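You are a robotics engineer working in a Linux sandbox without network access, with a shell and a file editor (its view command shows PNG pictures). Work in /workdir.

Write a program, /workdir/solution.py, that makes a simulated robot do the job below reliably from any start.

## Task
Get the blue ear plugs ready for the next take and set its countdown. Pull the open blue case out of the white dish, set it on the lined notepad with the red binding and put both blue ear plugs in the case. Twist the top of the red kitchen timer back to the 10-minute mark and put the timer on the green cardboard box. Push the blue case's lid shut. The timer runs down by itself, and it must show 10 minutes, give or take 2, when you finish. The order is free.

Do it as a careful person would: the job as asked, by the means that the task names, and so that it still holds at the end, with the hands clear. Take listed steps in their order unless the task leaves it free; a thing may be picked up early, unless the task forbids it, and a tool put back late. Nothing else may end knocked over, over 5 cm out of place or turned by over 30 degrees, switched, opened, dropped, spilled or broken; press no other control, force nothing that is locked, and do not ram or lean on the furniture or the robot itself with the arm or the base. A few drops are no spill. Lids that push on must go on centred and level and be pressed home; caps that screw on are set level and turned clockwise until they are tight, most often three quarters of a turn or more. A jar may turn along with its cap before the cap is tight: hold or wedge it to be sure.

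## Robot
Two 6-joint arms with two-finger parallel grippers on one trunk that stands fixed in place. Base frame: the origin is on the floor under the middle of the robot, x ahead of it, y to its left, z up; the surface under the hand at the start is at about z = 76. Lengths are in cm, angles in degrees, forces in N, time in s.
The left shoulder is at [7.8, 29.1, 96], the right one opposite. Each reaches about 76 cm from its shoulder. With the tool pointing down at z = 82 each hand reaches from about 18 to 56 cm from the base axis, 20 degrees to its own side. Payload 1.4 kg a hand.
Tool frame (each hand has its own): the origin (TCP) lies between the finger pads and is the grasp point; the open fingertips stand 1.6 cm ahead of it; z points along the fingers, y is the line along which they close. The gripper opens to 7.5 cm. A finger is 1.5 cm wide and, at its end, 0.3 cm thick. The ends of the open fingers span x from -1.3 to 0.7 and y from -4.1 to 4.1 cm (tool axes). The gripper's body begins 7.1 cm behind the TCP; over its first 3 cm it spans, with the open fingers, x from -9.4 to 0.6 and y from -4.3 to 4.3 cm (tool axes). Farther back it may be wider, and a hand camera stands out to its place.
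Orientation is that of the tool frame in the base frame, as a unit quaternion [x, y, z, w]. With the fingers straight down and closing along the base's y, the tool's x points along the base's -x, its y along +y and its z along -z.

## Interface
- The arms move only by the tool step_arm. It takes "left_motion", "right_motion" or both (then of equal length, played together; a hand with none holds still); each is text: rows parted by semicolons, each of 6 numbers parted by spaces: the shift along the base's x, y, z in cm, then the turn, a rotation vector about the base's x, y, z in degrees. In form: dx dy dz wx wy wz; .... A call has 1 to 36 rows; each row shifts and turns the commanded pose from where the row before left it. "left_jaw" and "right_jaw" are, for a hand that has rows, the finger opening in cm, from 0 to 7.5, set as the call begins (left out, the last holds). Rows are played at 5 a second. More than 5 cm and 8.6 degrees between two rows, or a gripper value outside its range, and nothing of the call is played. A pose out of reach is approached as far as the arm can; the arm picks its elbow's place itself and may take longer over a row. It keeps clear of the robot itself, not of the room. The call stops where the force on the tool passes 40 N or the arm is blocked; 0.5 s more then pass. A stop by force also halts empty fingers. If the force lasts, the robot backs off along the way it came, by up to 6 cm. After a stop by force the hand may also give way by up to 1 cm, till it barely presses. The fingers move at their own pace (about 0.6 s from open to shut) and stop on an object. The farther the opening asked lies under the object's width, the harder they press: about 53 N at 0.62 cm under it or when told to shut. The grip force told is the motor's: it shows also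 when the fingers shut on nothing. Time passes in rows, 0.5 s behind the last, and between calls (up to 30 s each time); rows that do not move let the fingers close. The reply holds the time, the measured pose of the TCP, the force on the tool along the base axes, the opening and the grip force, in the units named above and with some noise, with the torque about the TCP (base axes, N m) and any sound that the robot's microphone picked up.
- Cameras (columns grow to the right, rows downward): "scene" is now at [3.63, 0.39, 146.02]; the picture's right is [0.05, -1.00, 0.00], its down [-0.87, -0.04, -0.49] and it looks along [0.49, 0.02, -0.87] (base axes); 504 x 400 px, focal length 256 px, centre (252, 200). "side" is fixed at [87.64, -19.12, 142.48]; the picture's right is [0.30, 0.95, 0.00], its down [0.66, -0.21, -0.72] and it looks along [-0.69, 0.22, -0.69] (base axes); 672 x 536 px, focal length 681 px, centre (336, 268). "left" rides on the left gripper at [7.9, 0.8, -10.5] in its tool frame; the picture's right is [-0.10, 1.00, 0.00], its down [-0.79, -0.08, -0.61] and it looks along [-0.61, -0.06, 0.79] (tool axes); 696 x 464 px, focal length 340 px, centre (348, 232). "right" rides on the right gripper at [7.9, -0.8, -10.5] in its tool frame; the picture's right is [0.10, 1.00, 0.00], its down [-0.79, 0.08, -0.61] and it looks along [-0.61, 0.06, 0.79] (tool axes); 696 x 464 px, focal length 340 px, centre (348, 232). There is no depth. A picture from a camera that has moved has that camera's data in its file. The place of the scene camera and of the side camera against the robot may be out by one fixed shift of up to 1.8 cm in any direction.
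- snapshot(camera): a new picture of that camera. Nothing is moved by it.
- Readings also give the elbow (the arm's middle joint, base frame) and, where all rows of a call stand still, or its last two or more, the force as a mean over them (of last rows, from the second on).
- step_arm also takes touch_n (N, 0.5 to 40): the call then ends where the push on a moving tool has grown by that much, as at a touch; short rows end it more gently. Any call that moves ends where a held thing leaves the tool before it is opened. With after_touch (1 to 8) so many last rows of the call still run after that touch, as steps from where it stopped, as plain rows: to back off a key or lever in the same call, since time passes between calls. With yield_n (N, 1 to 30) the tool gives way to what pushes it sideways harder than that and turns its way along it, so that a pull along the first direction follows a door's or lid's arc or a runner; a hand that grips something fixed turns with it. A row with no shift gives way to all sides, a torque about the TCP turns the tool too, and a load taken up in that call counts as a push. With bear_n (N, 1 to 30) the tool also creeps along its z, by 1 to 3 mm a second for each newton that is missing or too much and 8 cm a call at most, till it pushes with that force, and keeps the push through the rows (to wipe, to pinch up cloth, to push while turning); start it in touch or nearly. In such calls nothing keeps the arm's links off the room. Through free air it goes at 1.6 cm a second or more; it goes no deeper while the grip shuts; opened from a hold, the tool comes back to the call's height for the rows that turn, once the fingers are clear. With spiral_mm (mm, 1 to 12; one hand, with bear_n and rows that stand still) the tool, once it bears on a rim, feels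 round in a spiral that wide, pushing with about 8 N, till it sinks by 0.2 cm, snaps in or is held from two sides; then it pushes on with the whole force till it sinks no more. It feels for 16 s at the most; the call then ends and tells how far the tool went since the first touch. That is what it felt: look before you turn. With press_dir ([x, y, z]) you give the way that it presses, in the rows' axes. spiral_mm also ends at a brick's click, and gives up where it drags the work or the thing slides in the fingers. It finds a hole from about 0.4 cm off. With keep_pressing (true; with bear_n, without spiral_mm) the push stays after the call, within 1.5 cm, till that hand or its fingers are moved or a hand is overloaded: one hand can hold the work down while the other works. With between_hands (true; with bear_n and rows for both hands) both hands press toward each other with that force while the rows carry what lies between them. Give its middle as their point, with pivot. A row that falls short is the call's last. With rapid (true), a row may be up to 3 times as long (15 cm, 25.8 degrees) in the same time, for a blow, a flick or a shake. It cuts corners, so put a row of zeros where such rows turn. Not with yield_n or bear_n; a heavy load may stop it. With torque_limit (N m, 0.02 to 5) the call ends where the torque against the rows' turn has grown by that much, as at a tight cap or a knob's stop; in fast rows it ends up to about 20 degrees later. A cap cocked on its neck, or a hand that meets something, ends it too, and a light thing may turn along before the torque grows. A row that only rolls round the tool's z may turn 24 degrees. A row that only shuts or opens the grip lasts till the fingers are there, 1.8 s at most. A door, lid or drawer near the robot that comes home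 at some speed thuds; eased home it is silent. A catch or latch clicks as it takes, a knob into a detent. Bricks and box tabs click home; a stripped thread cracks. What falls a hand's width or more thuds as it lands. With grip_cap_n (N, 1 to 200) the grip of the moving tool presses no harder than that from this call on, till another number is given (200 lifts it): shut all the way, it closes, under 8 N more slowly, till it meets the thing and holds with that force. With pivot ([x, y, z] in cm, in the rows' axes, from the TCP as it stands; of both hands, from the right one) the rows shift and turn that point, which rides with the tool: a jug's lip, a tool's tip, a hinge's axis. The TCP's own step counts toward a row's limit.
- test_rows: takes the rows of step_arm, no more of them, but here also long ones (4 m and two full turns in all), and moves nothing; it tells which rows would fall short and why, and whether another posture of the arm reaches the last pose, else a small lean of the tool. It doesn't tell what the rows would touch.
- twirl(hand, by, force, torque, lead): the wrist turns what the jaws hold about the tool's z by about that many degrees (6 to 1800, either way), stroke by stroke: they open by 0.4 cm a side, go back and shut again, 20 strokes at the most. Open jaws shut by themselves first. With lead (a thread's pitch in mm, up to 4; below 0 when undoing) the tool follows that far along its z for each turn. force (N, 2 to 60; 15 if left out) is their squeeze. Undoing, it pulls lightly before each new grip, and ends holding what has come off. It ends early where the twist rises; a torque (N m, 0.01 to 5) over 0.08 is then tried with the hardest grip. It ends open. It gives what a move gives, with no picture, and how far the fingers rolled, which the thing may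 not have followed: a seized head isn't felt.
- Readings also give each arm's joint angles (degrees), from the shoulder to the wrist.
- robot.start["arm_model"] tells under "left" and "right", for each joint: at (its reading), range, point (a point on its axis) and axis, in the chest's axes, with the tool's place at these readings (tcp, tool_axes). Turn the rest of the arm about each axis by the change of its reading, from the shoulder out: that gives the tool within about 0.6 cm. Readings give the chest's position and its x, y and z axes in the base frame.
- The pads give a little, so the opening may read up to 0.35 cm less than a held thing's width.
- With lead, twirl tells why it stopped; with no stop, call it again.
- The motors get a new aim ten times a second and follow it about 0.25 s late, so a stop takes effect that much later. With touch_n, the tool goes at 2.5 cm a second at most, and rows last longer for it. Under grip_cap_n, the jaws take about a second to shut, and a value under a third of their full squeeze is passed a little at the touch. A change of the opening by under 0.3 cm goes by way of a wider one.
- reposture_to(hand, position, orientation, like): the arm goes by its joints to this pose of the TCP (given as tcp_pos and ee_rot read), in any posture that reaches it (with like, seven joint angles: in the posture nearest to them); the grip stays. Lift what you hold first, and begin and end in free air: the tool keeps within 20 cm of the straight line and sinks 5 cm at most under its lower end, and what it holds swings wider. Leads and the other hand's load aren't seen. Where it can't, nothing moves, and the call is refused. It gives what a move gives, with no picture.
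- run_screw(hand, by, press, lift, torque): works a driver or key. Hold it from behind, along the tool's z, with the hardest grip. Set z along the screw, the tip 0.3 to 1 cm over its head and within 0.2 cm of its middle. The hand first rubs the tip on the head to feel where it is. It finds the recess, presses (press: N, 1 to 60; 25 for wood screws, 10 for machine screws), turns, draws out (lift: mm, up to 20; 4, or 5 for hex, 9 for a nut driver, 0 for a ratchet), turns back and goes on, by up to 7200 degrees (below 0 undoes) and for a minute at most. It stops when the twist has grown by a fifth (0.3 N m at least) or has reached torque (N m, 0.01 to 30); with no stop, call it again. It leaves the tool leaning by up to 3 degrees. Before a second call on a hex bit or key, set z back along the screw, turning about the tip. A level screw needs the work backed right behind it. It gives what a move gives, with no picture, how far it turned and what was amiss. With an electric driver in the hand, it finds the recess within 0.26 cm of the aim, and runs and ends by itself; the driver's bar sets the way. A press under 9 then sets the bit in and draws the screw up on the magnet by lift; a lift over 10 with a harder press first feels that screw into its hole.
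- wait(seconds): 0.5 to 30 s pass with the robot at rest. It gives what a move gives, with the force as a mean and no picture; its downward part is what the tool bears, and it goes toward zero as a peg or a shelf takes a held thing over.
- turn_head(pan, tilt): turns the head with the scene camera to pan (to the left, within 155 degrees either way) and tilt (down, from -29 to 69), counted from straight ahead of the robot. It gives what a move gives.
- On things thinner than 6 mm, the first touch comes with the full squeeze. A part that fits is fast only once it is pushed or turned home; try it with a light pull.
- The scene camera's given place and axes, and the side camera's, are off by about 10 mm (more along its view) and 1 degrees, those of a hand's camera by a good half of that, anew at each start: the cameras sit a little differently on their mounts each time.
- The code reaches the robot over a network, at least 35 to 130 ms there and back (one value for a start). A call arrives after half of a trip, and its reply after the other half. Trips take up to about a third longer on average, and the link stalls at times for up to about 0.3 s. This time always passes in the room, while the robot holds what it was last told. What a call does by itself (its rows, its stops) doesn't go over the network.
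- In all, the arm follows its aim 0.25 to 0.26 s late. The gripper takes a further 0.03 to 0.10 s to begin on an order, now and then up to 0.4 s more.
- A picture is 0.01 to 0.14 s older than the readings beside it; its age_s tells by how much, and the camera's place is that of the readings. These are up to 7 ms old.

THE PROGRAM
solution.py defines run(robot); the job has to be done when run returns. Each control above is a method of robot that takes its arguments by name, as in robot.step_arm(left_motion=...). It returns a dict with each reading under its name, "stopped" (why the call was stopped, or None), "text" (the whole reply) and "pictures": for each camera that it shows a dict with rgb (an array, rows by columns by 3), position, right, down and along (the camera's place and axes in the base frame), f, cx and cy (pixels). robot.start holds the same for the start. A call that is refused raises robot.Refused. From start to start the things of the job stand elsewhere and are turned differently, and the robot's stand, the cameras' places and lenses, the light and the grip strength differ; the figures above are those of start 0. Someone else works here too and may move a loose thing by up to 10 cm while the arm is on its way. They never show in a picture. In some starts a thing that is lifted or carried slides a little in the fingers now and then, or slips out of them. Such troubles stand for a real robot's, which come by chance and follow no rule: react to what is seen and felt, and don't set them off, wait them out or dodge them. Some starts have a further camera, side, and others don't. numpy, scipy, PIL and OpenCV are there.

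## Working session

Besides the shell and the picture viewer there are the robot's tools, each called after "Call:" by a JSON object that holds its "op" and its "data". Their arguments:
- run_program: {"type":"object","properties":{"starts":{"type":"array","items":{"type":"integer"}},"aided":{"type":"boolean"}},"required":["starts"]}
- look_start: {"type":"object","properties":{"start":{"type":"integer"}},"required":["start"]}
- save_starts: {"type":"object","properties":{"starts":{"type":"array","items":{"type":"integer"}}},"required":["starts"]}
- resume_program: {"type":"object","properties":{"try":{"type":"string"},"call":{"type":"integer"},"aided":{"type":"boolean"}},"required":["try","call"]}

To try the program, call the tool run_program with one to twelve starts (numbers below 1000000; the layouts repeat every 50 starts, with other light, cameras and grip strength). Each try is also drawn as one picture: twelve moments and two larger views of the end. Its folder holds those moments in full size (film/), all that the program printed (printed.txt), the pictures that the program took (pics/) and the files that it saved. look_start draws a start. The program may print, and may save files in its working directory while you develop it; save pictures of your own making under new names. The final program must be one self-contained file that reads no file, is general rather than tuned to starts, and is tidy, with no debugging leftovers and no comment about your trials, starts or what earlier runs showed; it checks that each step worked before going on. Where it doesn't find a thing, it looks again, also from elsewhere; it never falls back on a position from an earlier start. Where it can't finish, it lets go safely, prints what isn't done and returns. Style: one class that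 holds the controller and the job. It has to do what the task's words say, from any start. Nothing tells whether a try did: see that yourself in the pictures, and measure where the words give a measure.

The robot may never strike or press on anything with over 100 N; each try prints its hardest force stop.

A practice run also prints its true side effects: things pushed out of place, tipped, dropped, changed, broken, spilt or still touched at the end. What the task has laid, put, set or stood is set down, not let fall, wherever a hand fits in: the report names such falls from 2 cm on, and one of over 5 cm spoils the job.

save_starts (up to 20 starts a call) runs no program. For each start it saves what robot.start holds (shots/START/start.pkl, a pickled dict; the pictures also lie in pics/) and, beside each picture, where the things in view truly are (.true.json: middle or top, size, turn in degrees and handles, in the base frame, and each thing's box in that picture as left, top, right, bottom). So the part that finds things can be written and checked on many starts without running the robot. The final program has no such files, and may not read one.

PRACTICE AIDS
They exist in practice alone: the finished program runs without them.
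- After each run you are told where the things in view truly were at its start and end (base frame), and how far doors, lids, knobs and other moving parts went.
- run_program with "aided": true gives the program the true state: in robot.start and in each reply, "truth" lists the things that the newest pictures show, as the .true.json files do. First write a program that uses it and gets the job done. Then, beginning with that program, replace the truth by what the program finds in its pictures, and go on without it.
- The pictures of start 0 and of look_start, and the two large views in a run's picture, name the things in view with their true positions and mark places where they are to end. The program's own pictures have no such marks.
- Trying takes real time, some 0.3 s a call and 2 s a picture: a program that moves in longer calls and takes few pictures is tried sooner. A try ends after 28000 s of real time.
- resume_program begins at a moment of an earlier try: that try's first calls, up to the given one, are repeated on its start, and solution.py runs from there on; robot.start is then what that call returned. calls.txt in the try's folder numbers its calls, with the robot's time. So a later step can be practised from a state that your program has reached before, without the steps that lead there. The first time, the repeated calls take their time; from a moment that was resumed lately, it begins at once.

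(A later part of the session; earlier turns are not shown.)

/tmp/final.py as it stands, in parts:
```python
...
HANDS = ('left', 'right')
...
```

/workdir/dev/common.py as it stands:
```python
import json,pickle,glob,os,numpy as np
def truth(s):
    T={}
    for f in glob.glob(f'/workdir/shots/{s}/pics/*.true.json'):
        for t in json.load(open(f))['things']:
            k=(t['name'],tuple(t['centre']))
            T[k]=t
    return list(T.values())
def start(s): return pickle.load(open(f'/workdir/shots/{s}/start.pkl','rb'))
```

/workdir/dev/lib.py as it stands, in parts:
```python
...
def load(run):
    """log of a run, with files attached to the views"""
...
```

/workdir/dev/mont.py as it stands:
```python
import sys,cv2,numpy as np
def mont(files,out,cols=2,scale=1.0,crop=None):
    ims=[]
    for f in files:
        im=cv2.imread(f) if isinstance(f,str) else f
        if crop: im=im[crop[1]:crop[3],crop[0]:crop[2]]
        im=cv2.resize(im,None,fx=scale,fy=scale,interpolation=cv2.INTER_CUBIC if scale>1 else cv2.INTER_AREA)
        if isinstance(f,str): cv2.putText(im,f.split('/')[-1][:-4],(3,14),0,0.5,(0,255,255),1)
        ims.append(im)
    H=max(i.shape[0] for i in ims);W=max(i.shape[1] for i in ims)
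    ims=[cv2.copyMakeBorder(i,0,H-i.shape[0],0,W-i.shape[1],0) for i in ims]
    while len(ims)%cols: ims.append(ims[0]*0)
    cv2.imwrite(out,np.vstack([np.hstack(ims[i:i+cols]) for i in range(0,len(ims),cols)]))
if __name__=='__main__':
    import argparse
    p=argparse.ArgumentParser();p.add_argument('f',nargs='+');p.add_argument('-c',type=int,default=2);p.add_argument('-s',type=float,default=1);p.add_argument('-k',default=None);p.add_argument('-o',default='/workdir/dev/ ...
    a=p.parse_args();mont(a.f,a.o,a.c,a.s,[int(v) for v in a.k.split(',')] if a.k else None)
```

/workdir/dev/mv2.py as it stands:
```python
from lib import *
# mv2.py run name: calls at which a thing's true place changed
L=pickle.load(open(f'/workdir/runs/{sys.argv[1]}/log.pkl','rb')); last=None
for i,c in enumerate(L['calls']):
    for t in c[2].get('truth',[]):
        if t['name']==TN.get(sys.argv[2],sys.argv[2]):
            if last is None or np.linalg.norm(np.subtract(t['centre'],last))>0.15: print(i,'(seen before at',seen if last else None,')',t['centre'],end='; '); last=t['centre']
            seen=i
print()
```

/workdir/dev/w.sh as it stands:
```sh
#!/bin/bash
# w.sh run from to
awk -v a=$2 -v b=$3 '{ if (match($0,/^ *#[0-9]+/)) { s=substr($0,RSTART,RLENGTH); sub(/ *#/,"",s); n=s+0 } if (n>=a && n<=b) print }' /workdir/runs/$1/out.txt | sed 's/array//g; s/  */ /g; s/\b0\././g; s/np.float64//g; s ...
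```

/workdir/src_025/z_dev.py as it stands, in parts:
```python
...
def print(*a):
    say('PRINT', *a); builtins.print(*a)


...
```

```bash
cd /workdir && sed -n 1,340p src/d_job.py
```

```text
    # ------------------------------------------------------------ planning

    def bearing(self, hand, spot):
        return yaw_of(spot[:3] - self.arms[hand].points[0])

    def solids(self, *spared):
        """All that the hands have to keep clear of."""
        names = self.known - set(spared) - {self.load and self.load.name}
        return ([solid(part) for name in names for part in bulk(name, self.pose(name))] +
                [solid(np.vstack(shape('plug', plug))) for plug in self.loose_plugs])

    def risk(self, hand, poses, points, solids, margin=0.7):
        """A cost for coming near things with these points of the tool: 100 at a touch, endless out of reach."""
        arm, other_hand, room = self.arms[hand], forward(self.arms[HANDS[hand == 'left']], PARKED)[0], []
        for place, axes in poses:
            joints = self.posture(hand, place, axes)
            if joints is None:
                return np.inf
            told, told_axes = forward(arm, joints)[:2]
            room.append([clearance(planes, points @ axes.T + place) / margin for planes in solids] +
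                        [clearance(TABLE_TOP, points[points[:, 2] < -2] @ axes.T + place) - PAD_HEIGHT] +
                        [clearance(planes, points @ told_axes.T + told) / margin for planes in ROBOT_BODY] +
                        [np.linalg.norm(place - p) / 8 + np.linalg.norm(axes - a) for p, a in arm.barred] +
                        [apart(told, other_hand) - 23, leeway(arm, joints) / 8])
        return 100 * (np.maximum(1 - np.min(room, axis=0), 0) ** 2).sum()

    @staticmethod
    def choose(what, options, cost, surcharge):
        option = cheapest(options, cost, surcharge, 250)[0]
        say('   choose', what, option, option and '%.0f' % (cost(*option) + surcharge(*option)))  #DEV
        if option is None:
            raise RuntimeError(f'there is no way to {what}')
        return option

    def travel(self, hand, goal, jaw=None):
        """Take the hand to a pose on the lowest way that keeps clear of everything."""
        other = HANDS[hand == 'left']
        if abs(self.arms[other].joints - PARKED).max() > 8:
            self.park(other)
        self.cross(hand, goal, jaw)

    def park(self, hand):
        self.cross(hand, forward(self.arms[hand], PARKED, self.errors(hand))[:2])

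    def cross(self, hand, goal, jaw=None):
        arm, start, solids = self.arms[hand], self.tool(hand), self.solids()
        last = self.route(hand, [goal])[0]
        count = int(max(np.linalg.norm(goal[0] - start[0]) / 2.8, abs(last - arm.joints).max() / 14)) + 1
        shares = np.arange(1, count) / count
        turns = [forward(arm, arm.joints + share * (last - arm.joints), self.errors(hand))[1] for share in shares]
        aside = heading(yaw_of(goal[0] - start[0]) + 90)
        points = np.vstack([gripper_points(gap) for gap in {self.gap(hand), jaw} - {None}] +
                           (self.load.parts if self.load else []))

        def way(lift, swerve):
            floor = min(start[0][2], goal[0][2]) + lift
            up, over = (hover(pose, max(floor - pose[0][2], 0)) for pose in (start, goal))
            middle = [(up[0] + share * (over[0] - up[0]) + swerve * np.sin(np.pi * share) * aside, axes)
                      for share, axes in zip(shares, turns)]
            return [up] * 2 * int(floor > start[0][2]) + middle + [over] * 2 * int(floor > goal[0][2])

        option = self.choose('get there', product((0, 1, 2, 3, 4.5, 6, 8, 11), (0, 4, -4, 8, -8)),
                             lambda lift, swerve: 3 * lift + abs(swerve),
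                             lambda *option: self.risk(hand, way(*option), points, solids, 1.2) if count > 1 else 0)
        self.go(hand, *way(*option), goal, jaw=jaw, pace=3.2)

    # ------------------------------------------------------------ finding and handling

    def lookouts(self):
        """Look from one place after another."""
        yield self.look('scene')
        for (x, y, yaw, lean), (hand, side) in product(LOOKOUTS, zip(HANDS, (1, -1))):
            self.travel(hand, (np.array([x, side * y, TABLE + 16]), tool_axes(side * yaw, lean)), WIDE)
            self.look('scene')
            yield self.look(hand)

    def find(self, *names):
        if not self.fresh.issuperset(names) and not any(self.fresh.issuperset(names) for _ in self.lookouts()):
            raise RuntimeError(f"the {' and the '.join(set(names) - self.fresh)} cannot be found")

    def visit(self, spot):
        """Bring a hand to where its camera sees a spot from close by; gives that hand."""
        solids, points = self.solids(), gripper_points(WIDE)

        def viewpoint(hand, skew, lean, height):
            return hover(tool_at(spot, tool_axes(self.bearing(hand, spot) + skew, lean)), height)

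        option = self.choose(
            'take a close look', product(HANDS, (0, 30, -30), range(-16, 50, 8), (9, 13)),
            lambda hand, skew, lean, height: (abs(skew) / 3 + abs(lean) + height + apart(spot, self.tool(hand)[0]) / 3 +
                                              apart(spot, self.arms[hand].points[0]) / 2),
            lambda *option: self.risk(option[0], [viewpoint(*option)], points, solids, 1.5))
        self.travel(option[0], viewpoint(*option), WIDE)
        return option[0]

    def find_case(self):
        """The case's pose. Only a close picture tells how it is turned."""
        self.find('case')
        if self.doubt.diagonal()[self.slots['case'][3]] > 10 ** 2:
            self.look(self.visit(self.pose('case')[:3]), 'case')
        return self.pose('case')

    def approach(self, hand, name, grasp, heights, jaw):
        """Bring the open fingers around a thing by stages, aiming anew from a picture at each."""
        for height in heights:
            place, axes = grasp()
            if height == heights[0]:
                self.travel(hand, hover((place, axes), height), jaw)
            else:
                self.settle(hand, hover((place, axes), height), 0.15 + height / 10)
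            view = self.look(hand, name)
            shifted, turned = apart(grasp()[0], place), np.linalg.norm(turn_between(grasp()[1], axes))
            if shifted > (2.5 if height else 0.5) or turned > 15:
                raise RuntimeError(f'the {name} is no longer where it was')
        return view

    def pick_up(self, hand, name, pose, force, widths, height):
        """Close the fingers on a thing and lift it."""
        jaw = self.arms[hand].jaw
        if not widths[0] < self.grip(hand, 0, force) < widths[1]:
            self.grip(hand, jaw)
            raise RuntimeError(f'the fingers missed the {name}')
        place, axes = self.tool(hand)
        offset = (pose[:3] - place) @ axes
        self.load = SimpleNamespace(hand=hand, name=name, pose=pose, axes=axes, offset=offset, widths=widths, jaw=jaw,
                                    parts=[(part - place) @ axes for part in bulk(name, pose)])
        self.go(hand, raised((place, axes), height), pace=1.5)
        self.check_load()

    def holds(self):
        return self.load.widths[0] < self.gap(self.load.hand) < self.load.widths[1]

    def check_load(self):
        if not self.holds():
            raise RuntimeError(f'the {self.load.name} has slipped from the fingers')

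    def set_down(self, spot, axes):
        """Lower the load until it rests on a spot, let go and draw back."""
        load, hand = self.load, self.load.hand
        pose = tool_at(spot, axes, load.offset)
        self.go(hand, raised(pose, 0.9), pace=1)
        self.check_load()
        self.go(hand, raised(pose, -0.4), pace=0.6)
        self.grip(hand, load.jaw)
        self.load, self.levels[load.name] = None, spot[2]
        if load.name != 'plug':
            self.renew(load.name, np.r_[spot, load.pose[3] + turn_between(load.axes, axes)[2], load.pose[4]], 0.15)
        self.withdraw(hand, 6)

    def put_back(self):
        spot, axes = self.load.pose[:3], self.load.axes
        self.travel(self.load.hand, raised(tool_at(spot, axes, self.load.offset), 2.5))
        self.set_down(spot, axes)

    def recover(self):
        """After a setback: put back what is held, draw the hands away and look afresh."""
        try:
            if self.load and self.holds():
                self.put_back()
        except self.troubles as trouble:
            print('Setback:', trouble)
        for hand, arm in self.arms.items():
            if arm.jaw == 0 and self.gap(hand) > 0.2:
                self.grip(hand, min(self.gap(hand) + 1.6, WIDE))
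            if self.tool(hand)[0][2] < TABLE + 16:
                above = [self.posture(hand, *hover(self.tool(hand), height)) for height in (3, 6, 9)]
                self.drive({hand: [joints for joints in above if joints is not None] + [PARKED]}, pace=2.5)
        self.load, self.timer_stands = None, False
        self.fresh.clear()
        self.look('scene')

    # ------------------------------------------------------------ the case

    def case_on_notepad(self):
        return (self.known >= {'case', 'notepad'} and
                (abs(within(self.pose('notepad'), self.pose('case'))[:2]) < (3.5, 5.0)).all())

    def move_case(self):
        """Stand the case on the notepad, with its hinge toward the arm."""
        self.find('notepad')
        case, points = self.find_case(), gripper_points(2 * CASE_RADIUS)
        others = self.solids('case', 'dish', 'notepad')
        lid = [solid(part) for part in shape('case', case)[len(CASE_BODY):]]

        def grasp(skew, lean):
            now = self.pose('case')
            return tool_at(now[:3] + 0.6 * UP, tool_axes(now[3] + 180 + skew, lean), UP * TIP)

        def spot(across, along):
            return placed([np.array([across, along, PAD_HEIGHT])], self.pose('notepad'))[0]

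        def stand(across, along, twist):
            yaw = self.bearing(hand, spot(across, along)) + skew + twist
            return tool_at(spot(across, along) + 0.6 * UP, tool_axes(yaw, lean), UP * TIP)

        def unhandy(across, along, twist):
            reach = apart(spot(across, along), self.arms[hand].points[0])
            return np.hypot(across, along) + abs(twist) / 4 + 2 * max(reach - 43, 30 - spot(across, along)[0], 0)

        def stages(pose):
            return [pose, raised(pose, 3), hover(pose, 7)]

        hand, skew, lean = self.choose(
            'grasp the case', product(HANDS, range(-180, 180, 15), range(0, 50, 5)),
            lambda hand, skew, lean: abs(skew) / 3 + abs(lean - 10),
            lambda hand, skew, lean: self.risk(hand, stages(grasp(skew, lean - 3)), points, others + lid))
        across, along, twist = self.choose(
            'set the case down', product((-2, 0, 2), (-2.5, 0, 2.5), range(-60, 61, 15)), unhandy,
            lambda *option: self.risk(hand, stages(stand(*option)), points, others))
        self.approach(hand, 'case', lambda: grasp(skew, lean), (7, 2, 0), CASE_JAW)
        self.pick_up(hand, 'case', self.pose('case'), 15, (3.3, 4.1), 2.6)
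        for _ in range(3):
            aimed = spot(across, along)
            self.travel(hand, raised(stand(across, along, twist), 2))
            if 'notepad' not in self.look(hand).found:
                self.look('scene')
            if apart(aimed, spot(across, along)) < 1:
                break
        self.set_down(spot(across, along), stand(across, along, twist)[1])
        self.look(hand, 'case')

    # ------------------------------------------------------------ the plugs

    def see_plug(self, hand, plug):
        """Look closely at a plug: its pose, or None if it is gone."""
        self.loose_plugs = [other for other in self.loose_plugs if apart(other, plug) > 3]
        view = self.look(hand)
        near = [other for other in view.plugs if apart(other, plug) < 3]
        if near:
            plug = min(near, key=lambda other: apart(other, plug))
            self.loose_plugs = [other for other in self.loose_plugs if other is not plug]
            say('      plug', plug)  #DEV
            return plug
        covered = not in_sight(view, project(view, plug[:3] + 0.6 * UP)[None])[0]
        return plug if covered or colour_share(view, 'blue', PLUG_SPOTS, plug) > 0.6 else None

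    def find_plug(self):
        """The pose of a loose plug, as seen from close by, or None if there is none."""
        lookouts = self.lookouts()
        while self.loose_plugs or any(self.loose_plugs for _ in lookouts):
            guess = self.loose_plugs.pop(0)
            plug = self.see_plug(self.visit(guess[:3]), guess)
            if plug is not None:
                return plug
        return None

    @staticmethod
    def plug_grasp(plug, skew, lean, roll):
        """The fingers around a plug's flanges, their lowest corner just off the ground."""
        axes = tool_axes(plug[3] + skew, lean, roll)
        spot = plug[:3] + 0.1 * heading(plug[3])
        place = tool_at(spot, axes, FINGERTIP + [lean / 100, 0, -0.4])[0]
        place[2] = plug[2] + 0.12 - (gripper_points(PLUG_JAW) @ axes[2]).min()
        return place, axes

    def plug_berth(self, side, skew, lean, roll, middle=FINGERTIP - 0.4 * UP):
        """The tool pose that holds a plug, whose middle is at this point of the tool, in one half of the case."""
        yaw = self.pose('case')[3] + 180 + skew
        spot = self.pose('case')[:3] + side * heading(yaw + 90) + RELEASE_HEIGHT * UP
        return tool_at(spot, tool_axes(yaw, lean, roll), middle)

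    def free_side(self, skew):
        """How far to the left of the case's middle the next plug is to go."""
        return -0.5 if sum(other[:3] @ heading(skew - 90) for other in self.packed_plugs) > 0 else 0.5

    def plan_plug(self, plug):
        """The hand, and how it is to be turned at the plug and at the case, so that the plug stays level."""
        solids, berths = self.solids(), {}
        around = self.solids('case', 'notepad') + [solid(p) for p in shape('case', self.pose('case'))[len(CASE_BODY):]]

        def berth_risk(hand, *turned):
            pose = self.plug_berth(self.free_side(turned[0]), *turned)
            return self.risk(hand, [pose, hover(pose, 4.5)], gripper_points(1.5), around)

        def crossing(skew):
            return sum(max(abs(wrap(skew - other[3], 180)) - 10, 0) for other in self.packed_plugs)

        def pair_risk(hand, skew, lean, roll):
            if (hand, lean) not in berths:
                berths[hand, lean] = cheapest(
                    product(range(-90, 91, 15), (lean - 8, lean, lean + 8), (-16, -8, 0, 8, 16)),
                    lambda skew, other, roll: abs(skew) / 5 + crossing(skew) + 1.5 * abs(other - lean) + abs(roll),
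                    lambda *turned: berth_risk(hand, *turned))
            pose = self.plug_grasp(plug, skew, lean, roll)
            return berths[hand, lean][1] + self.risk(hand, [pose, hover(pose, 5)], gripper_points(PLUG_JAW), solids)

        hand, *turned = self.choose(
            'take a plug to the case',
            product(HANDS, (0, 180, 20, -20, 160, -160), range(-16, 41, 8), (-14, -7, 0, 7, 14)),
            lambda hand, skew, lean, roll: (1.5 * abs(wrap(skew, 180)) + abs(lean) + 2 * abs(roll) +
                                            apart(self.tool(hand)[0], plug) / 20 +
                                            abs(wrap(plug[3] + skew - self.bearing(hand, plug))) / 40), pair_risk)
        return hand, turned, berths[hand, turned[1]][0]

    def pack_plug(self):
        """Lay one plug in the case."""
        self.find_case()
        plug = self.find_plug()
        if plug is None:
            self.inspect_case()
            self.plugs_in = max(self.plugs_in, min(self.plugs_laid, 2))
            if self.plugs_in < 2:
                raise RuntimeError('no loose plug is to be seen')
            return
        hand, at_plug, at_case = self.plan_plug(plug)
        say('   berth', at_case)  #DEV
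        for height in (4.5, 2.0):
            if height > 4:
                self.travel(hand, hover(self.plug_grasp(plug, *at_plug), height), PLUG_JAW)
            else:
                self.settle(hand, hover(self.plug_grasp(plug, *at_plug), height), 0.35)
            plug = self.see_plug(hand, plug)
            if plug is None:
                raise RuntimeError('the plug is no longer where it was')
        self.settle(hand, self.plug_grasp(plug, *at_plug), np.array([0.2, 0.2, 0.1]))
        self.picture(hand); true('plugs')  #DEV
        self.pick_up(hand, 'plug', plug, 9, (0.3, 1.4), 2.5)
        middle = (self.load.offset + 0.56 * UP @ self.load.axes) * [1, 0, 1]
        say('      middle', middle)  #DEV
        side = self.free_side(at_case[0])
        self.approach(hand, 'case', lambda: self.plug_berth(side, *at_case, middle), (4.5, 1.3), None)
        self.check_load()
        self.settle(hand, raised(self.plug_berth(side, *at_case, middle), 0.7), np.array([0.1, 0.1, 0.25]))
        self.settle(hand, self.plug_berth(side, *at_case, middle), 0.15, 2)
        self.dev_release(hand, side, at_case, middle)  #DEV
        self.grip(hand, RELEASE_JAW)
        self.load = None
        self.plugs_laid += 1
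        self.plugs_in += 1
        true('plugs', 'case')  #DEV
        self.withdraw(hand, 5)
        self.inspect_case()

    def inspect_case(self):
        """Look into the case and count the plugs."""
        case, solids, points = self.pose('case'), self.solids(), gripper_points(CASE_JAW)

        def viewpoint(hand, skew, lean):
            lens, axes = self.arms[hand].mount
            ray = axes @ [0, -0.42, 1]
```

```bash
cd /workdir && sed -n 341,700p src/d_job.py; cat src/z_dev.py; cat dev/x_drop.py; cat dev/trip.py
```

```text
            return tool_at(case[:3], tool_axes(case[3] + 180 + skew, lean), lens + ray * (9 - lens[2]) / ray[2])

        hand, skew, lean = self.choose(
            'look into the case', product(HANDS, range(-90, 91, 30), range(-8, 50, 8)),
            lambda hand, skew, lean: abs(skew) / 5 + abs(lean + 3) + apart(self.tool(hand)[0], case) / 2,
            lambda hand, *turned: self.risk(hand, [viewpoint(hand, *turned)], points, solids))
        self.travel(hand, viewpoint(hand, skew, lean), CASE_JAW)
        view = self.look(hand, 'case')
        self.packed_plugs = plugs_in_case(view, self.pose('case'))
        self.plugs_in = min(len(self.packed_plugs), 2 - bool(view.plugs))
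        view.tag = 'inspect'; say('      INSIDE', view.match, self.packed_plugs); true('plugs', 'case')  #DEV

    # ------------------------------------------------------------ the lid

    def shut_lid(self):
        if self.find_case()[4] > 52:
            self.swing_lid()
        else:
            self.press_lid()

    def swing_lid(self):
        """Tip the lid forward by its rim. The hinge is so stiff that a push from behind would only slide the case."""
        solids, points = self.solids('case', 'notepad'), gripper_points(CASE_JAW)
        needed = self.pose('case')[4] - 32

        def on_rim(skew, lean, swung=0.0):
            case = self.pose('case')
            spot = on_lid(case, case[4] - swung, 1.8 * UP) + min(swung / 25, 0.4) * UP
            return tool_at(spot, tool_axes(case[3] + 180, lean - swung) @ turn(UP * skew), np.array([-0.3, 0, 0.8]))

        def stroke_risk(hand, skew, lean, swing):
            ends = [on_rim(skew, lean), on_rim(skew, lean, swing + 2)]
            return self.risk(hand, ends + [hover(pose, 4.5) for pose in ends], points, solids)

        hand, skew, lean, swing = self.choose(
            'swing the lid', product(HANDS, (0, 180), range(-20, 46, 5), needed * np.array([1, 0.87, 0.55, 0.4, 0.25])),
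            lambda hand, skew, lean, swing: needed - swing + skew / 3 + abs(lean - swing / 2 - 5) / 4, stroke_risk)
        self.approach(hand, 'case', lambda: on_rim(skew, lean), (4, 0), CASE_JAW)
        if self.grip(hand, 0, 15) > 3.3:
            self.go(hand, *[on_rim(skew, lean, swung) for swung in np.linspace(0, swing, int(swing / 6) + 2)[1:]])
            self.renew('case', self.pose('case') - [0, 0, 0, 0, swing], 0.15)
        true('case', 'lid')  #DEV
        self.grip(hand, CASE_JAW)
        self.withdraw(hand, 4)
        self.look(hand, 'case')
        self.tell('case'); true('case', 'lid', 'plugs')  #DEV

    def press_lid(self):
        """Push the lid down with the shut fingers until its catch clicks."""
        solids, points = self.solids('case', 'notepad'), gripper_points(0)

        def touch(skew, lean, share=1.0):
            case = self.pose('case')
            return tool_at(on_lid(case, share * max(case[4], 0), np.array([-0.8, 0, LID_TOP])),
                           tool_axes(case[3] + 180 + skew, lean))

        hand, skew, lean = self.choose(
            'press the lid', product(HANDS, range(-180, 180, 30), range(0, 40, 5)),
            lambda hand, skew, lean: abs(skew) / 5 + abs(lean - 10) + apart(self.tool(hand)[0], self.pose('case')) / 5,
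            lambda hand, *turned: self.risk(hand, [touch(*turned, 0), hover(touch(*turned), 4)], points, solids))
        self.approach(hand, 'case', lambda: touch(skew, lean), (3,), None)
        self.grip(hand, 0)
        self.go(hand, *[touch(skew, lean, share) for share in np.linspace(1, 0, 5)],
                raised(touch(skew, lean, 0), -1.5), pace=0.6, rest=1)
        clicked = 'click' in str(self.reply.get('heard'))
        self.renew('case', self.pose('case') * [1, 1, 1, 1, 0], 0.15)
        self.go(hand, hover(touch(skew, lean), 3.5), pace=1.5)
        self.grip(hand, WIDE)
        self.look(hand, 'case')
        self.tell('case'); true('case', 'lid', 'plugs')  #DEV
        self.latched = self.pose('case')[4] < (8 if clicked else 1.5)

    # ------------------------------------------------------------ the timer

    def minutes(self):
        return (self.ringing_time - self.reply['time']) / 60

    def timer_on_box(self):
        return (self.known >= {'timer', 'box'} and
                (abs(within(self.pose('box'), self.pose('timer'))[:2]) < (1.4, 2.4)).all())

    def timer_grasp(self, yaw, lean, height):
        return tool_at(self.pose('timer')[:3] + height * UP, tool_axes(yaw, lean), UP * TIP)

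    def straddle_timer(self, hand, yaw, lean, height):
        """Bring the fingers around the timer. The last picture is taken while the camera is still above its top."""
        place, axes = self.timer_grasp(yaw, lean, height)
        too_low = max(self.pose('timer')[2] + TIMER_HEIGHT + 2 - (place + axes @ self.arms[hand].mount[0])[2], 0)
        view = self.approach(hand, 'timer', lambda: self.timer_grasp(yaw, lean, height), (8.2 - height, too_low), WIDE)
        self.settle(hand, self.timer_grasp(yaw, lean, height), 0.2)
        return view

    def note_dial(self, view):
        """Learn from a close picture of the timer when it will ring."""
        reading = read_dial(view, view.found['timer'].pose)
        say('      dial', vars(reading)); true('timer', 'dial')  #DEV
        if reading.mark is not None:
            self.mark = reading.mark
        if reading.past is None:
            return
        second, best = np.sort(reading.tens)[-2:]
        if best > 0.7 and best - second > 0.18:
            minutes = reading.past + 10 * reading.tens.argmax()
        elif self.ringing_time is not None:
            minutes = self.minutes() + wrap(reading.past - self.minutes(), 10)
        else:
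            return
        self.ringing_time, self.dial_read = self.reply['time'] + 60 * minutes, True

    def read_timer(self):
        """Look at the timer from one side after another until its scale can be read at the mark."""
        self.find('timer')
        solids, points, tried = self.solids(), gripper_points(WIDE), []
        while not self.dial_read:
            if len(tried) > 1 and (self.mark is None or abs(self.mark - 180) > 70):
                return self.turn_timer()
            if len(tried) > 5:
                raise RuntimeError('the timer cannot be read')

            def cost(hand, yaw, lean):
                facing = abs(yaw) / 8 if self.mark is None else abs(wrap(yaw + 180 - self.mark)) / 2
                return (facing + abs(lean - 25) + apart(self.pose('timer'), self.arms[hand].points[0]) +
                        sum(max(60 - abs(wrap(yaw - other)), 0) for other in tried))

            hand, yaw, lean = self.choose(
                'look at the timer', product(HANDS, range(-180, 180, 15), range(15, 60, 10)), cost,
                lambda hand, yaw, lean: self.risk(hand, [self.timer_grasp(yaw, lean, 8)], points, solids))
            tried.append(yaw)
            self.note_dial(self.approach(hand, 'timer', lambda: self.timer_grasp(yaw, lean, 4), (4,), WIDE))
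            if not self.dial_read:
                self.note_dial(self.straddle_timer(hand, yaw, lean, 4.4))
                self.withdraw(hand, 3.5)

    def plan_twist(self, twist, height):
        """The hand, and its first yaw and its lean, for turning the timer by this much."""
        solids, points = self.solids('timer'), gripper_points(WIDE)

        def ends(yaw, lean):
            return [self.timer_grasp(yaw + side * twist, lean, height + up) for up in (0, 4) for side in (-0.5, 0.5)]

        hand, yaw, lean = self.choose(
            'twist the timer', product(HANDS, range(-90, 91, 15), range(0, 58, 3)),
            lambda hand, yaw, lean: abs(yaw) / 8 + 2 * lean + apart(self.tool(hand)[0], self.pose('timer')) / 5,
            lambda hand, *turned: self.risk(hand, ends(*turned), points, solids))
        return hand, yaw - twist / 2, lean

    def turn_timer(self):
        """Turn the whole timer so that its mark comes round toward the robot."""
        twist = -120 if self.mark is None else np.clip(180 - self.mark, -120, 120)
        hand, yaw, lean = self.plan_twist(twist, 2.4)
        self.straddle_timer(hand, yaw, lean, 2.4)
        self.pick_up(hand, 'timer', self.pose('timer'), 30, TIMER_WIDTHS, 2.0)
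        self.mark = None
        self.load.axes = tool_axes(yaw + twist, lean)
        self.put_back()

    def twist_timer(self):
        """Turn the top to the 10-minute mark, bearing down so that the base stays put."""
        self.find('timer')
        twist = np.clip(6 * (self.minutes() - 10.45), -60, 60)
        hand, yaw, lean = self.plan_twist(twist, 4)
        self.straddle_timer(hand, yaw, lean, 4.4)
        if self.grip(hand, 0, 35) > TIMER_WIDTHS[0]:
            self.dial_read, self.ringing_time = False, self.ringing_time - 7 * twist
            stroke = [self.timer_grasp(yaw + share * twist, lean, 4.2) for share in np.r_[0, 0, np.linspace(0, 1, 9)]]
            self.go(hand, *stroke, push=12, pace=1)
        self.grip(hand, WIDE)
        self.renew('timer', self.pose('timer'), 0.15)
        self.withdraw(hand, 3)
        self.note_dial(self.look(hand, 'timer'))

    def move_timer(self):
        """Stand the timer on the middle of the box."""
        self.find('timer', 'box')
        solids, points, grasps = self.solids('timer'), gripper_points(WIDE), {}

        def height(lean):
            return max(2.4, (lean - 34) / 6)

        def stand(yaw, lean):
            return tool_at(self.pose('box')[:3] + (BOX_HEIGHT + height(lean)) * UP, tool_axes(yaw, lean), UP * TIP)

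        def grasp_risk(hand, yaw, lean):
            pose = self.timer_grasp(yaw, lean, height(lean))
            return self.risk(hand, [pose, raised(pose, 4), hover(pose, 6)], points, solids)

        def pair_risk(hand, last_yaw, lean):
            if (hand, lean) not in grasps:
                grasps[hand, lean] = cheapest(
                    product(range(-90, 91, 10)), lambda yaw: abs(yaw - self.bearing(hand, self.pose('timer')) / 2) / 5,
                    lambda yaw: grasp_risk(hand, yaw, lean))
            pose = stand(last_yaw, lean)
            return grasps[hand, lean][1] + self.risk(hand, [pose, raised(pose, 2.4), hover(pose, 6)], points, solids)

        hand, last_yaw, lean = self.choose(
            'take the timer to the box', product(HANDS, range(-60, 61, 10), range(10, 64, 4)),
            lambda hand, yaw, lean: lean + abs(yaw - self.bearing(hand, self.pose('box'))) / 5, pair_risk)
        yaw, = grasps[hand, lean][0]
        self.approach(hand, 'box', lambda: stand(last_yaw, lean), (6,), WIDE)
        self.straddle_timer(hand, yaw, lean, height(lean))
        self.pick_up(hand, 'timer', self.pose('timer'), 30, TIMER_WIDTHS, 2.0)
        for _ in range(3):
            aimed = self.pose('box')
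            self.travel(hand, raised(stand(last_yaw, lean), 2.0))
            self.look('scene')
            view = self.look(hand)
            if apart(aimed, self.pose('box')) < 1 and colour_share(view, 'green', BOX_SPOTS, self.pose('box')) > 0.6:
                break
        else:
            raise RuntimeError('the box is no longer where it was')
        say('      green', colour_share(view, 'green', BOX_SPOTS, self.pose('box')))  #DEV
        self.set_down(self.pose('box')[:3] + BOX_HEIGHT * UP, stand(last_yaw, lean)[1])
        self.note_dial(self.look(hand, 'timer'))

    def check_timer(self):
        """See from close by whether the timer still stands, and on what."""
        fit = next(filter(None, map(timer_any_way, self.lookouts())), None)
        fit = fit and timer_any_way(self.look(self.visit(shape(fit.name, fit.pose)[0].mean(0) - 2 * UP)))
        if fit is None:
            raise RuntimeError('the timer cannot be found')
        say('      way', fit.name, fit.pose, fit.share, fit.cover); true('timer', 'dial')  #DEV
        self.known -= {'timer', 'fallen timer'}
        self.timer_stands = fit.name == 'timer'
        self.levels['timer'] = self.ground(fit.pose) if fit.pose[2] < TABLE + 1.3 else TABLE + BOX_HEIGHT
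        self.renew(fit.name, fit.pose, 0.15)
        if not self.timer_stands:
            self.right_timer()

    def right_timer(self):
        """Take the fallen timer by its sides, turn it upright and stand it where its top lay."""
        fallen = self.pose('fallen timer')
        solids, points, stands = self.solids('fallen timer'), gripper_points(WIDE), {}
        spot = shape('fallen timer', fallen)[0].mean(0)
        spot[2] = TABLE

        def grasp(flip, lean):
            now = self.pose('fallen timer')
            waist = placed(toppled(3.6 * UP, now[4]), now)[0]
            return tool_at(waist, tool_axes(now[3], lean) @ turn(UP * flip), 0.6 * UP)

        def stand(flip, lean, yaw, slant):
            lean += slant - self.pose('fallen timer')[4]
            return tool_at(spot + (3.6 + slant / 20) * UP, tool_axes(yaw, lean) @ turn(UP * flip), 0.6 * UP)

        def pose_risk(hand, pose):
            return self.risk(hand, [pose, raised(pose, 3), hover(pose, 6)], points, solids)

        def pair_risk(hand, flip, lean):
            risk = pose_risk(hand, grasp(flip, lean))
            stands[hand, flip, lean], total = cheapest(
                product(range(-180, 180, 20), (0, 7, 14)),
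                lambda yaw, slant: risk + abs(wrap(yaw - fallen[3])) / 6 + 2 * slant,
                lambda *last: pose_risk(hand, stand(flip, lean, *last)), 250)
            return total

        hand, flip, lean = self.choose(
            'stand the timer up', product(HANDS, (0, 180), range(-20, 56, 5)),
            lambda hand, flip, lean: abs(lean - fallen[4] / 2) + apart(self.tool(hand)[0], spot) / 5, pair_risk)
        say('   stand', stands[hand, flip, lean])  #DEV
        self.approach(hand, 'fallen timer', lambda: grasp(flip, lean), (7, 4), WIDE)
        self.settle(hand, grasp(flip, lean), 0.2)
        self.tell('fallen timer'); true('timer', 'dial')  #DEV
        self.dial_read, self.mark = False, None
        self.pick_up(hand, 'fallen timer', self.pose('fallen timer'), 30, TIMER_WIDTHS, 3.2)
        place, axes = stand(flip, lean, *stands[hand, flip, lean])
        vars(self.load).update(name='timer', pose=np.r_[spot, 0, 0], axes=axes, offset=(spot - place) @ axes)
        self.known.remove('fallen timer')
        self.put_back()

    # ------------------------------------------------------------ the job

    def to_do(self):
        """The steps that are still open, each with what is amiss."""
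        timer_set = self.dial_read and abs(self.minutes() - 10.2) < (1.5 if self.timer_on_box() else 0.7)
        steps = [(self.move_case, 'the case is not on the notepad', not self.case_on_notepad()),
                 (self.pack_plug, 'the plugs are not both in the case, which is left open', self.plugs_in < 2),
                 (self.shut_lid, 'the lid is not shut', self.plugs_in == 2 and not self.latched),
                 (self.check_timer, 'the timer is not seen to stand', not self.timer_stands),
                 (self.twist_timer if self.dial_read else self.read_timer, 'the timer is not set', not timer_set),
                 (self.move_timer, 'the timer is not on the box', not self.timer_on_box())]
        return {step: amiss for step, amiss, is_open in steps if is_open}

    def next_step(self):
        return next((step for step in self.to_do() if self.tries[step] < MOST_TRIES), None)

    def survey(self):
        """Look with both hands, then take them out of the scene camera's way."""
        self.drive({hand: [SURVEYING] for hand in HANDS}, WIDE, rest=2)
        for hand in HANDS:
            self.look(hand)
        self.drive({hand: [PARKED] for hand in HANDS})
        self.look('scene')

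    def get_ready(self):
        self.take(self.robot.turn_head(pan=0, tilt=58))
        self.drive({hand: [] for hand in HANDS}, WIDE, rest=3)
        for hand in HANDS:
            self.calibrate_camera(hand)
            self.look(hand)
        self.survey()

    def check_all(self):
        """Take the hands away and see that everything is still where it was put."""
        for hand in HANDS:
            self.park(hand)
        self.survey()

    def run(self):
        self.get_ready()
        while step := self.next_step():
            self.tries[step] += 1
            say('STEP', step.__name__)  #DEV
            try:
                step()
                if not self.next_step():
                    self.check_all()
            except self.troubles as trouble:
                print('Setback:', trouble)
                self.recover()
        if self.to_do():
            print('Not done:', '; '.join(self.to_do().values()))
        else:
            print(f'Done; the timer shows {self.minutes():.1f} minutes.')
    # ---- development helpers
    def trace(self, view, fit):
        DEV.cur.append('%s%s(%.0f)' % ('!' if fit.surprise > 25 else '', fit.name[:3], fit.surprise))

    def dev_release(self, hand, side, at_case, middle):
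        v = self.picture(hand); v.tag = 'release'
        place, axes = self.tool(hand); S = turn(UP * (self.pose('case')[3] + 180 + at_case[0]))
        est = (place + axes @ middle - self.pose('case')[:3]) @ S
        if 'plugs' in DEV.T:
            c = np.array(DEV.T[TN['case']]['centre']) - 0.8 * UP
            t = min(DEV.T['plugs'], key=lambda t: apart(t['centre'], c))
            say('      RELEASE side', side, 'est', est, 'true', (t['centre'] - c) @ S, 'yaw', round(wrap(t['yaw'] - yaw_of(S[:, 0]))), 'tilt', t.get('tilt'))
        true('plugs', 'case')


import pickle, time, builtins
np.set_printoptions(precision=2, suppress=True, linewidth=200)
DEV = SimpleNamespace(cur=[], log=[], moves=[], T={}, out=[], calls=[])
TN = {'notepad': 'test log pad', 'box': 'large ear plug box', 'timer': 'kitchen timer', 'dish': 'drying dish', 'case': 'ear plug case', 'lid': 'ear plug case lid', 'dial': 'dial'}


PAR = dict(z=1.8, side=0.5, open=1.3)


def print(*a):
    say('PRINT', *a); builtins.print(*a)


def say(*a):
    DEV.out.append(' '.join(str(x) for x in a))


def note(r):
    pl = [t for t in r.get('truth', []) if t['name'] == 'two-flange ear plug']
    pl = [t for t in pl if t['centre'][0] < 70]
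    for t in r.get('truth', []):
        if t['centre'][0] < 74 or 'case' not in t['name']: DEV.T[t['name']] = t
    if pl: DEV.T['plugs'] = pl


def true(*names):
    o = []
    for n in names:
        for t in (DEV.T.get('plugs', []) if n == 'plugs' else [DEV.T[TN[n]]] if TN[n] in DEV.T else []):
            o.append('%s %s %s %s %s' % (n, t['centre'], t.get('yaw', ''), t.get('tilt', ''), t.get('now', '')))
    if o: say('      TRUE', ' | '.join(o))


class Tap:
    def __init__(s, robot): s._r = robot; s.start = robot.start; s.Refused = robot.Refused; note(robot.start); DEV.calls.append(('start', {}, robot.start))
    def __getattr__(s, n):
        def f(**k):
            r = getattr(s._r, n)(**k); note(r)
            DEV.calls.append((n, k, {a: ({c: {x: y for x, y in p.items() if x != 'rgb'} for c, p in b.items()} if a == 'pictures' else b) for a, b in r.items()}))
            return r
        return f


class DevJob(EarPlugJob):
    def play(self, paths, jaw, options):
        before = {h: self.arms[h].joints for h in paths}
        ok = super().play(paths, jaw, options); r = self.reply
        extra = {k: v for k, v in r.items() if not (k.startswith(('left_', 'right_', 'chest', 'head', 'left joints', 'right joints')) or k in ('stopped', 'text', 'time', 'truth', 'pictures'))}
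        for h in paths:
            a = self.arms[h]; DEV.moves.append((h, before[h], np.array(paths[h]), a.aim, a.joints, ok, r[h + '_force']))
            p, R = self.tool(h)
            say('#%d t=%.1f' % (len(DEV.calls) - 1, r['time']), h[0], p, 'y%.0f l%.0f' % (yaw_of(np.cross(R[:, 1], UP)), np.degrees(np.arcsin(-R[2, 0]))), 'e', self.reading(h)[0] - forward(a, a.aim)[0],
                'F', r[h + '_force'], 'gap', r[h + '_finger_gap'], r[h + '_grip_force'], (r['stopped'] or '')[:70], extra or '')
        return ok
    def picture(self, camera, *a):
        v = super().picture(camera, *a); v.tool = self.tool(camera) if camera in HANDS else None; v.load = self.load; v.est = {n: self.pose(n) for n in self.known}; v.n = len(DEV.calls) - 1; v.truth = dict(DEV.T); DEV.log.append(v); v.gap = self.gap(camera) if camera in HANDS else 0
        if len(DEV.log) > 6: DEV.log[-7] = slim(DEV.log[-7])
        return v
    def look(self, camera, *a, **k):
        DEV.cur = []; t = time.process_time()
        try: super().look(camera, *a, **k)
        finally: v = DEV.log[-1]; v.est = {n: self.pose(n) for n in self.known}; say('   #%d look' % v.n, camera, ' '.join(DEV.cur), 'plugs', [p[:2].round(1) for p in v.plugs], '%.1fs' % (time.process_time() - t))
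        return v
    def tell(self, *names):
        say('      EST', ' | '.join('%s %s' % (n, self.pose(n)) for n in names))


def slim(v):
    return SimpleNamespace(**{k: x for k, x in vars(v).items() if k not in ('rgb', 'masks', 'hidden', 'blobs')})


def run(robot):
    job = DevJob(Tap(robot))
    try:
        job.run()
    except BaseException:
        import traceback; say(traceback.format_exc()); raise
    finally:
        open('out.txt', 'w').write('\n'.join(DEV.out) + '\n')
        pickle.dump(dict(views=[slim(v) for v in DEV.log], moves=DEV.moves, state=job.state, arms=job.arms, slots=job.slots, calls=DEV.calls), open('log.pkl', 'wb'))




class DevJob(DevJob):
    dropped = False
    def to_do(self):
        return {s: a for s, a in super().to_do().items() if 'timer' in a}
    def pick_up(self, hand, name, *a):
        super().pick_up(hand, name, *a)
        if name == 'timer' and not self.dropped:
            self.dropped = True
            box = self.pose('box'); w = within(box, self.load.pose)[:2]; w /= np.linalg.norm(w)
            out = [0.3, 1.2, -1][int(abs(self.robot.start['left_tcp_pos'][2]) * 100) % 3]
            s = next(s for s in np.arange(0, 20, 0.05) if np.linalg.norm(np.maximum(abs(w * s) - (3, 4.5), 0)) > out)
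            s = s if out > 0 else 1.8 + self.robot.start["right_tcp_pos"][2] % 1
            spot = placed([np.r_[w * s, 4.3]], box)[0]
            self.travel(hand, tool_at(spot, self.load.axes, self.load.offset))
            self.drive({hand: []}, WIDE)
            print('DROP', out); true('timer', 'box', 'dial')
            raise RuntimeError('dropped')
MOST_TRIES = 6
from lib import *
from multiprocessing import Pool
N=('mobile phone','pocket camera')
def one(d):
    L=pickle.load(open(d+'/log.pkl','rb')); T={};sh=0
    for c in L['calls']:
        for t in c[2].get('truth',[]):
            if t['name'] in N+('table tripod',): sh=max(sh,np.linalg.norm(np.subtract(T.setdefault(t['name'],t)['centre'],t['centre'])))
    if N[0] not in T: return None
    S=[solid(placed([block(*[[-s/2,s/2] for s in T[n]['size']])],np.r_[T[n]['centre'],T[n]['yaw']])[0]) for n in N if n in T]
    S.append(solid(lathe([(2,84),(2,115)],8)+np.r_[T['table tripod']['centre'][:2],0]))
    arm=L['arms']['right']; e=L['state'][L['slots']['right']]; P=gripper_points(7.5); o=[]
    idx=[i for i,c in enumerate(L['calls']) if c[0]=='step_arm' and 'right_motion' in c[1]]
    for i,m in zip(idx,[m for m in L['moves'] if m[0]=='right']):
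        c=[]
        for j in m[2]:
            p,R,pts,_=forward(arm,j,e); links=np.vstack([np.linspace(a,b,6) for a,b in zip(pts,pts[1:])])
            c.append(min(min(clearance(s,P@R.T+p),clearance(s,links)-4.5) for s in S))
        o.append((round(min(c),1),i,'%d/%d'%(np.argmin(c),len(c)),forward(arm,m[2][0])[0][:2].round().tolist()))
    return sorted(o)[0],d.split('/')[-1],round(sh,1),T[N[0]]['centre'][:2],T[N[0]]['size'],T['table tripod']['size']
if __name__=='__main__':
    r=sorted(filter(None,Pool(2).map(one,[d for p in sys.argv[1:] for d in sorted(glob.glob('/workdir/runs/'+p))])))
    print(r[0][-2:])
    for x in r[:14]: print(*x[:4])
    print([x[1:3] for x in r if x[2]>0.15])
```

```bash
cd /workdir && dev/w.sh 028_start262 92 108 210; python3 dev/mv2.py 028_start262 'large ear plug box'; cat dev/lib.py; cat dev/mk.sh
```

```text
 #92 look right box(0) tim(1) plugs [] .2s
 dial {'mark': (100.0) 'past': (9.916666666666666) 'q': (.821810542463461) 'tens': ([.77 .33 .29 .32 .24 .15])}
 TRUE timer [43.6 -12.8 77.7] -170.0 0 | dial [43.6 -12.8 80.8] 59.1
STEP move_timer
 choose take the timer to the box ('right' 20 22) 23
#93 t=140.6 r [56.17 -14.01 88.92] y20 l22 F [3.6 .4 -.2] gap 7.5 .0 
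 #94 look right box(1) dis(1) cas(1) plugs [] .3s
#95 t=142.8 r [42.34 -13.15 85.91] y10 l22 F [7.5 3.0 -.1] gap 7.5 .0 
 #96 look right box(1) tim(0) plugs [([43.1 1.2])] .3s
#97 t=145.1 r [43.27 -13.03 79.96] y10 l22 F [-2.8 -.7 2.0] gap 7.5 .0 
 settle [.04 -.01 .13]
 #98 look right tim(8) plugs [([43.2 1.2])] .1s
#99 t=146.1 r [43.38 -13.12 80.] y10 l22 F [.8 .5 .9] gap 7.5 .0 
 settle [.14 -.02 .19]
#100 t=146.9 r [43.36 -13.12 80.02] y10 l22 F [-2.6 .9 -.1] gap 7.5 .1 
#101 t=148.3 r [43.43 -13.06 80.02] y10 l22 F [-.7 .5 -.7] gap 6.15 26.8 
#102 t=149.3 r [43.17 -13.09 81.77] y10 l22 F [-1.5 .3 -2.9] gap 6.27 .0 
 choose get there (1 0) 3
#103 t=151.6 r [56.88 -13.77 83.8] y20 l21 F [-14.9 -3.6 -1.1] gap 6.08 26.9 
 #104 look scene dis(-0) not(-0) plugs [] .2s
 #105 look right dis(0) cas(-0) plugs [] .3s
#106 t=153.0 r [57.2 -13.71 84.25] y20 l22 F [-5.4 -.8 -2.2] gap 6.08 26.6 
 #107 look scene dis(-0) not(-0) plugs [] .2s
 #108 look right dis(0) cas(-0) plugs [] .3s
0 (seen before at None ) [57.3, -13.2, 77.3]; 45 (seen before at 44 ) [57.5, -13.3, 77.3]; 103 (seen before at 102 ) [62.4, -13.2, 77.3]; 112 (seen before at 111 ) [62.6, -13.2, 77.3]; 154 (seen before at 153 ) [62.9, -13.1, 77.3]; 
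import sys,time,pickle,json,glob
from common import *
from mont import mont
for f in ('a_geo','b_vis'): exec(compile(open(f'/workdir/src/{f}.py').read(),f'/workdir/src/{f}.py','exec'))
np.set_printoptions(precision=2,suppress=True,linewidth=200)
def draw(v,im,parts,col=(0,255,255),k=1,o=(0,0)):
    for P in parts:
        cv2.polylines(im,[cv2.convexHull(np.round((((project(v,P)-o)+0.5)*k-0.5)*16).astype(np.int32))],True,col,1,cv2.LINE_AA,4)
TN={'notepad':'test log pad','box':'large ear plug box','timer':'kitchen timer','dish':'drying dish','case':'ear plug case','plug':'two-flange ear plug'}

def load(run):
    """log of a run, with files attached to the views"""
    d=glob.glob(f'/workdir/runs/{run}*')[0] if not run.startswith('/') else run
    if os.path.isdir(f'/workdir/runs/{run}'): d=f'/workdir/runs/{run}'
    L=pickle.load(open(d+'/log.pkl','rb'))
    fs=sorted(f for f in glob.glob(d+'/pics/*.png') if not f.split('/')[-1].startswith('000'))
    snaps=[i for i,c in enumerate(L['calls']) if c[0]=='snapshot']
    fs=fs[len(fs)-len(snaps):]
    L['files']=dict(zip(snaps,fs))
    for v in L['views']: v.file=L['files'][v.n]
    L['by']={v.n:v for v in L['views']}
    return L
def full(v):
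    rgb=cv2.imread(v.file)[...,::-1]
    w=open_picture(dict(rgb=rgb,right=v.axes[:,0],down=v.axes[:,1],along=v.axes[:,2],position=v.place,f=v.focal,cx=v.centre[0]+.5,cy=v.centre[1]+.5))
    for k,x in vars(v).items(): setattr(w,k,x)
    w.raw=rgb
    return w
def crop(v,pt,half,k,parts=(),cols=((0,255,255),(0,0,255),(0,255,0),(255,0,255))):
    c=np.round(project(v,np.array(pt,float))).astype(int) if len(pt)==3 else np.array(pt,int)
    im=cv2.copyMakeBorder(cv2.imread(v.file),400,400,400,400,0)
    c=np.clip(c,-100,[790,560]);o=c-half
    im=im[o[1]+400:o[1]+400+2*half,o[0]+400:o[0]+400+2*half]
    im=cv2.resize(im,None,fx=k,fy=k,interpolation=cv2.INTER_CUBIC)
    for P,col in zip(parts,cols*3): draw(v,im,P,col,k,o)
    cv2.putText(im,'#%d'%v.n,(3,14),0,0.5,(0,255,255),1)
    return im
#!/bin/bash
cd /workdir; cat src/a_geo.py src/b_vis.py src/c_ctl.py $(ls src/d_*.py 2>/dev/null) src/z_dev.py "$@" > solution.py; python3 -m py_compile solution.py && echo built
```

```bash
cd /workdir/dev && cat > slide.py <<'EOF'
from lib import *
from multiprocessing import Pool
def one(d):
    try: L=pickle.load(open(d+'/log.pkl','rb'))
    except Exception: return []
    out=[]
    for name,(lo,hi) in (('kitchen timer',(5.6,6.6)),('ear plug case',(3.3,4.1))):
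      for h in HANDS:
        seq=[]
        for i,c in enumerate(L['calls']):
            r=c[2]
            if h+'_finger_gap' not in r: continue
            if lo<r[h+'_finger_gap']<hi:
                t=[t for t in r.get('truth',[]) if t['name']==name and t['centre'][0]<74]
                if t:
                    R=Rotation.from_quat(r[h+'_ee_rot']).as_matrix()
                    seq.append((i,(np.array(t[0]['centre'])-r[h+'_tcp_pos'])@R,R,t[0].get('tilt',0),t[0]['centre'][2]))
            else:
                if len(seq)>2 and max(s[4] for s in seq)-seq[0][4]>1:
                    dz=[((s[1]-seq[0][1])@s[2].T)[2] for s in seq]
                    out.append((round(min(dz),2),name,d.split('/')[-1],seq[int(np.argmin(dz))][0],max(s[3] for s in seq)))
                seq=[]
    return out
if __name__=='__main__':
    r=sorted(sum(Pool(2).map(one,[d for p in sys.argv[1:] for d in sorted(glob.glob('/workdir/runs/'+p))]),[]))
    for n in ('kitchen timer','ear plug case'):
        q=[x for x in r if x[1]==n]; print(n,len(q),np.percentile([x[0] for x in q],[10,25,50,75]))
        for x in q[:12]: print('  ',*x)
EOF
python3 slide.py '019*' '02[0-8]*'; cd ..; python3 - <<'EOF'
import pickle
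L=pickle.load(open('/workdir/runs/028_start262/log.pkl','rb'))
for i in range(100,114):
    r=L['calls'][i][2]
    print(i,L['calls'][i][0],[(t['name'][:9],t['centre'],t.get('tilt')) for t in r.get('truth',[]) if t['name'] in('kitchen timer','large ear plug box')])
EOF
cat runs/028_start262/printed.txt | tail -20; ls runs/028_start262
```

```text
kitchen timer 106 [-0.33 -0.23 -0.13 -0.09]
   -1.97 kitchen timer 027_start261 66 90
   -1.82 kitchen timer 028_start262 106 1
   -0.88 kitchen timer 028_start262 62 90
   -0.76 kitchen timer 025_start201 144 2
   -0.44 kitchen timer 022_start55 145 4
   -0.43 kitchen timer 022_start82 143 2
   -0.39 kitchen timer 021_start36 150 3
   -0.36 kitchen timer 019_start9 132 2
   -0.36 kitchen timer 026_start255 42 1
   -0.34 kitchen timer 021_start25 150 3
   -0.33 kitchen timer 025_start204 152 3
   -0.32 kitchen timer 026_start258 36 3
ear plug case 71 [-0.11 -0.1  -0.05 -0.03]
   -0.44 ear plug case 025_start207 24 8
   -0.19 ear plug case 022_start82 96 6
   -0.14 ear plug case 022_start67 23 1
   -0.12 ear plug case 019_start9 30 1
   -0.11 ear plug case 019_start1 24 1
   -0.11 ear plug case 019_start4 23 0
   -0.11 ear plug case 020_start17 25 1
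   -0.11 ear plug case 020_start19 22 1
   -0.11 ear plug case 020_start3 23 1
   -0.11 ear plug case 020_start7 27 1
   -0.11 ear plug case 025_start211 22 0
   -0.1 ear plug case 019_start3 24 1
100 step_arm [('kitchen t', [43.6, -12.8, 77.7], 0), ('large ear', [57.5, -13.3, 77.3], 0)]
101 step_arm [('kitchen t', [43.6, -12.8, 77.7], 0), ('large ear', [57.5, -13.3, 77.3], 0)]
102 step_arm [('kitchen t', [42.6, -13.1, 77.7], 0), ('large ear', [57.5, -13.3, 77.3], 0)]
103 step_arm [('kitchen t', [56.3, -13.8, 79.8], 1), ('large ear', [62.4, -13.2, 77.3], 0)]
104 snapshot [('kitchen t', [56.3, -13.8, 79.8], 1), ('large ear', [62.4, -13.2, 77.3], 0)]
105 snapshot [('kitchen t', [56.3, -13.8, 79.8], 1), ('large ear', [62.4, -13.2, 77.3], 0)]
106 step_arm [('kitchen t', [56.6, -13.6, 80.2], 0), ('large ear', [62.5, -13.2, 77.3], 0)]
107 snapshot [('kitchen t', [56.6, -13.6, 80.2], 0), ('large ear', [62.5, -13.2, 77.3], 0)]
108 snapshot [('kitchen t', [56.6, -13.6, 80.2], 0), ('large ear', [62.5, -13.2, 77.3], 0)]
109 step_arm [('kitchen t', [56.5, -13.7, 80.1], 0), ('large ear', [62.5, -13.2, 77.3], 0)]
110 snapshot [('kitchen t', [56.5, -13.7, 80.1], 0), ('large ear', [62.5, -13.2, 77.3], 0)]
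111 snapshot [('kitchen t', [56.5, -13.7, 80.1], 0), ('large ear', [62.5, -13.2, 77.3], 0)]
112 step_arm [('kitchen t', [42.7, -13.0, 78.4], 0), ('large ear', [62.6, -13.2, 77.3], 0)]
113 step_arm [('kitchen t', [42.5, -13.0, 77.7], 0), ('large ear', [62.6, -13.2, 77.3], 0)]
Setback: the timer is no longer where it was
DROP 0.3
Setback: dropped
Setback: the box is no longer where it was
Done; the timer shows 9.3 minutes.
calls.txt
film
film.png
log.pkl
out.txt
pics
printed.txt
solution.py
```

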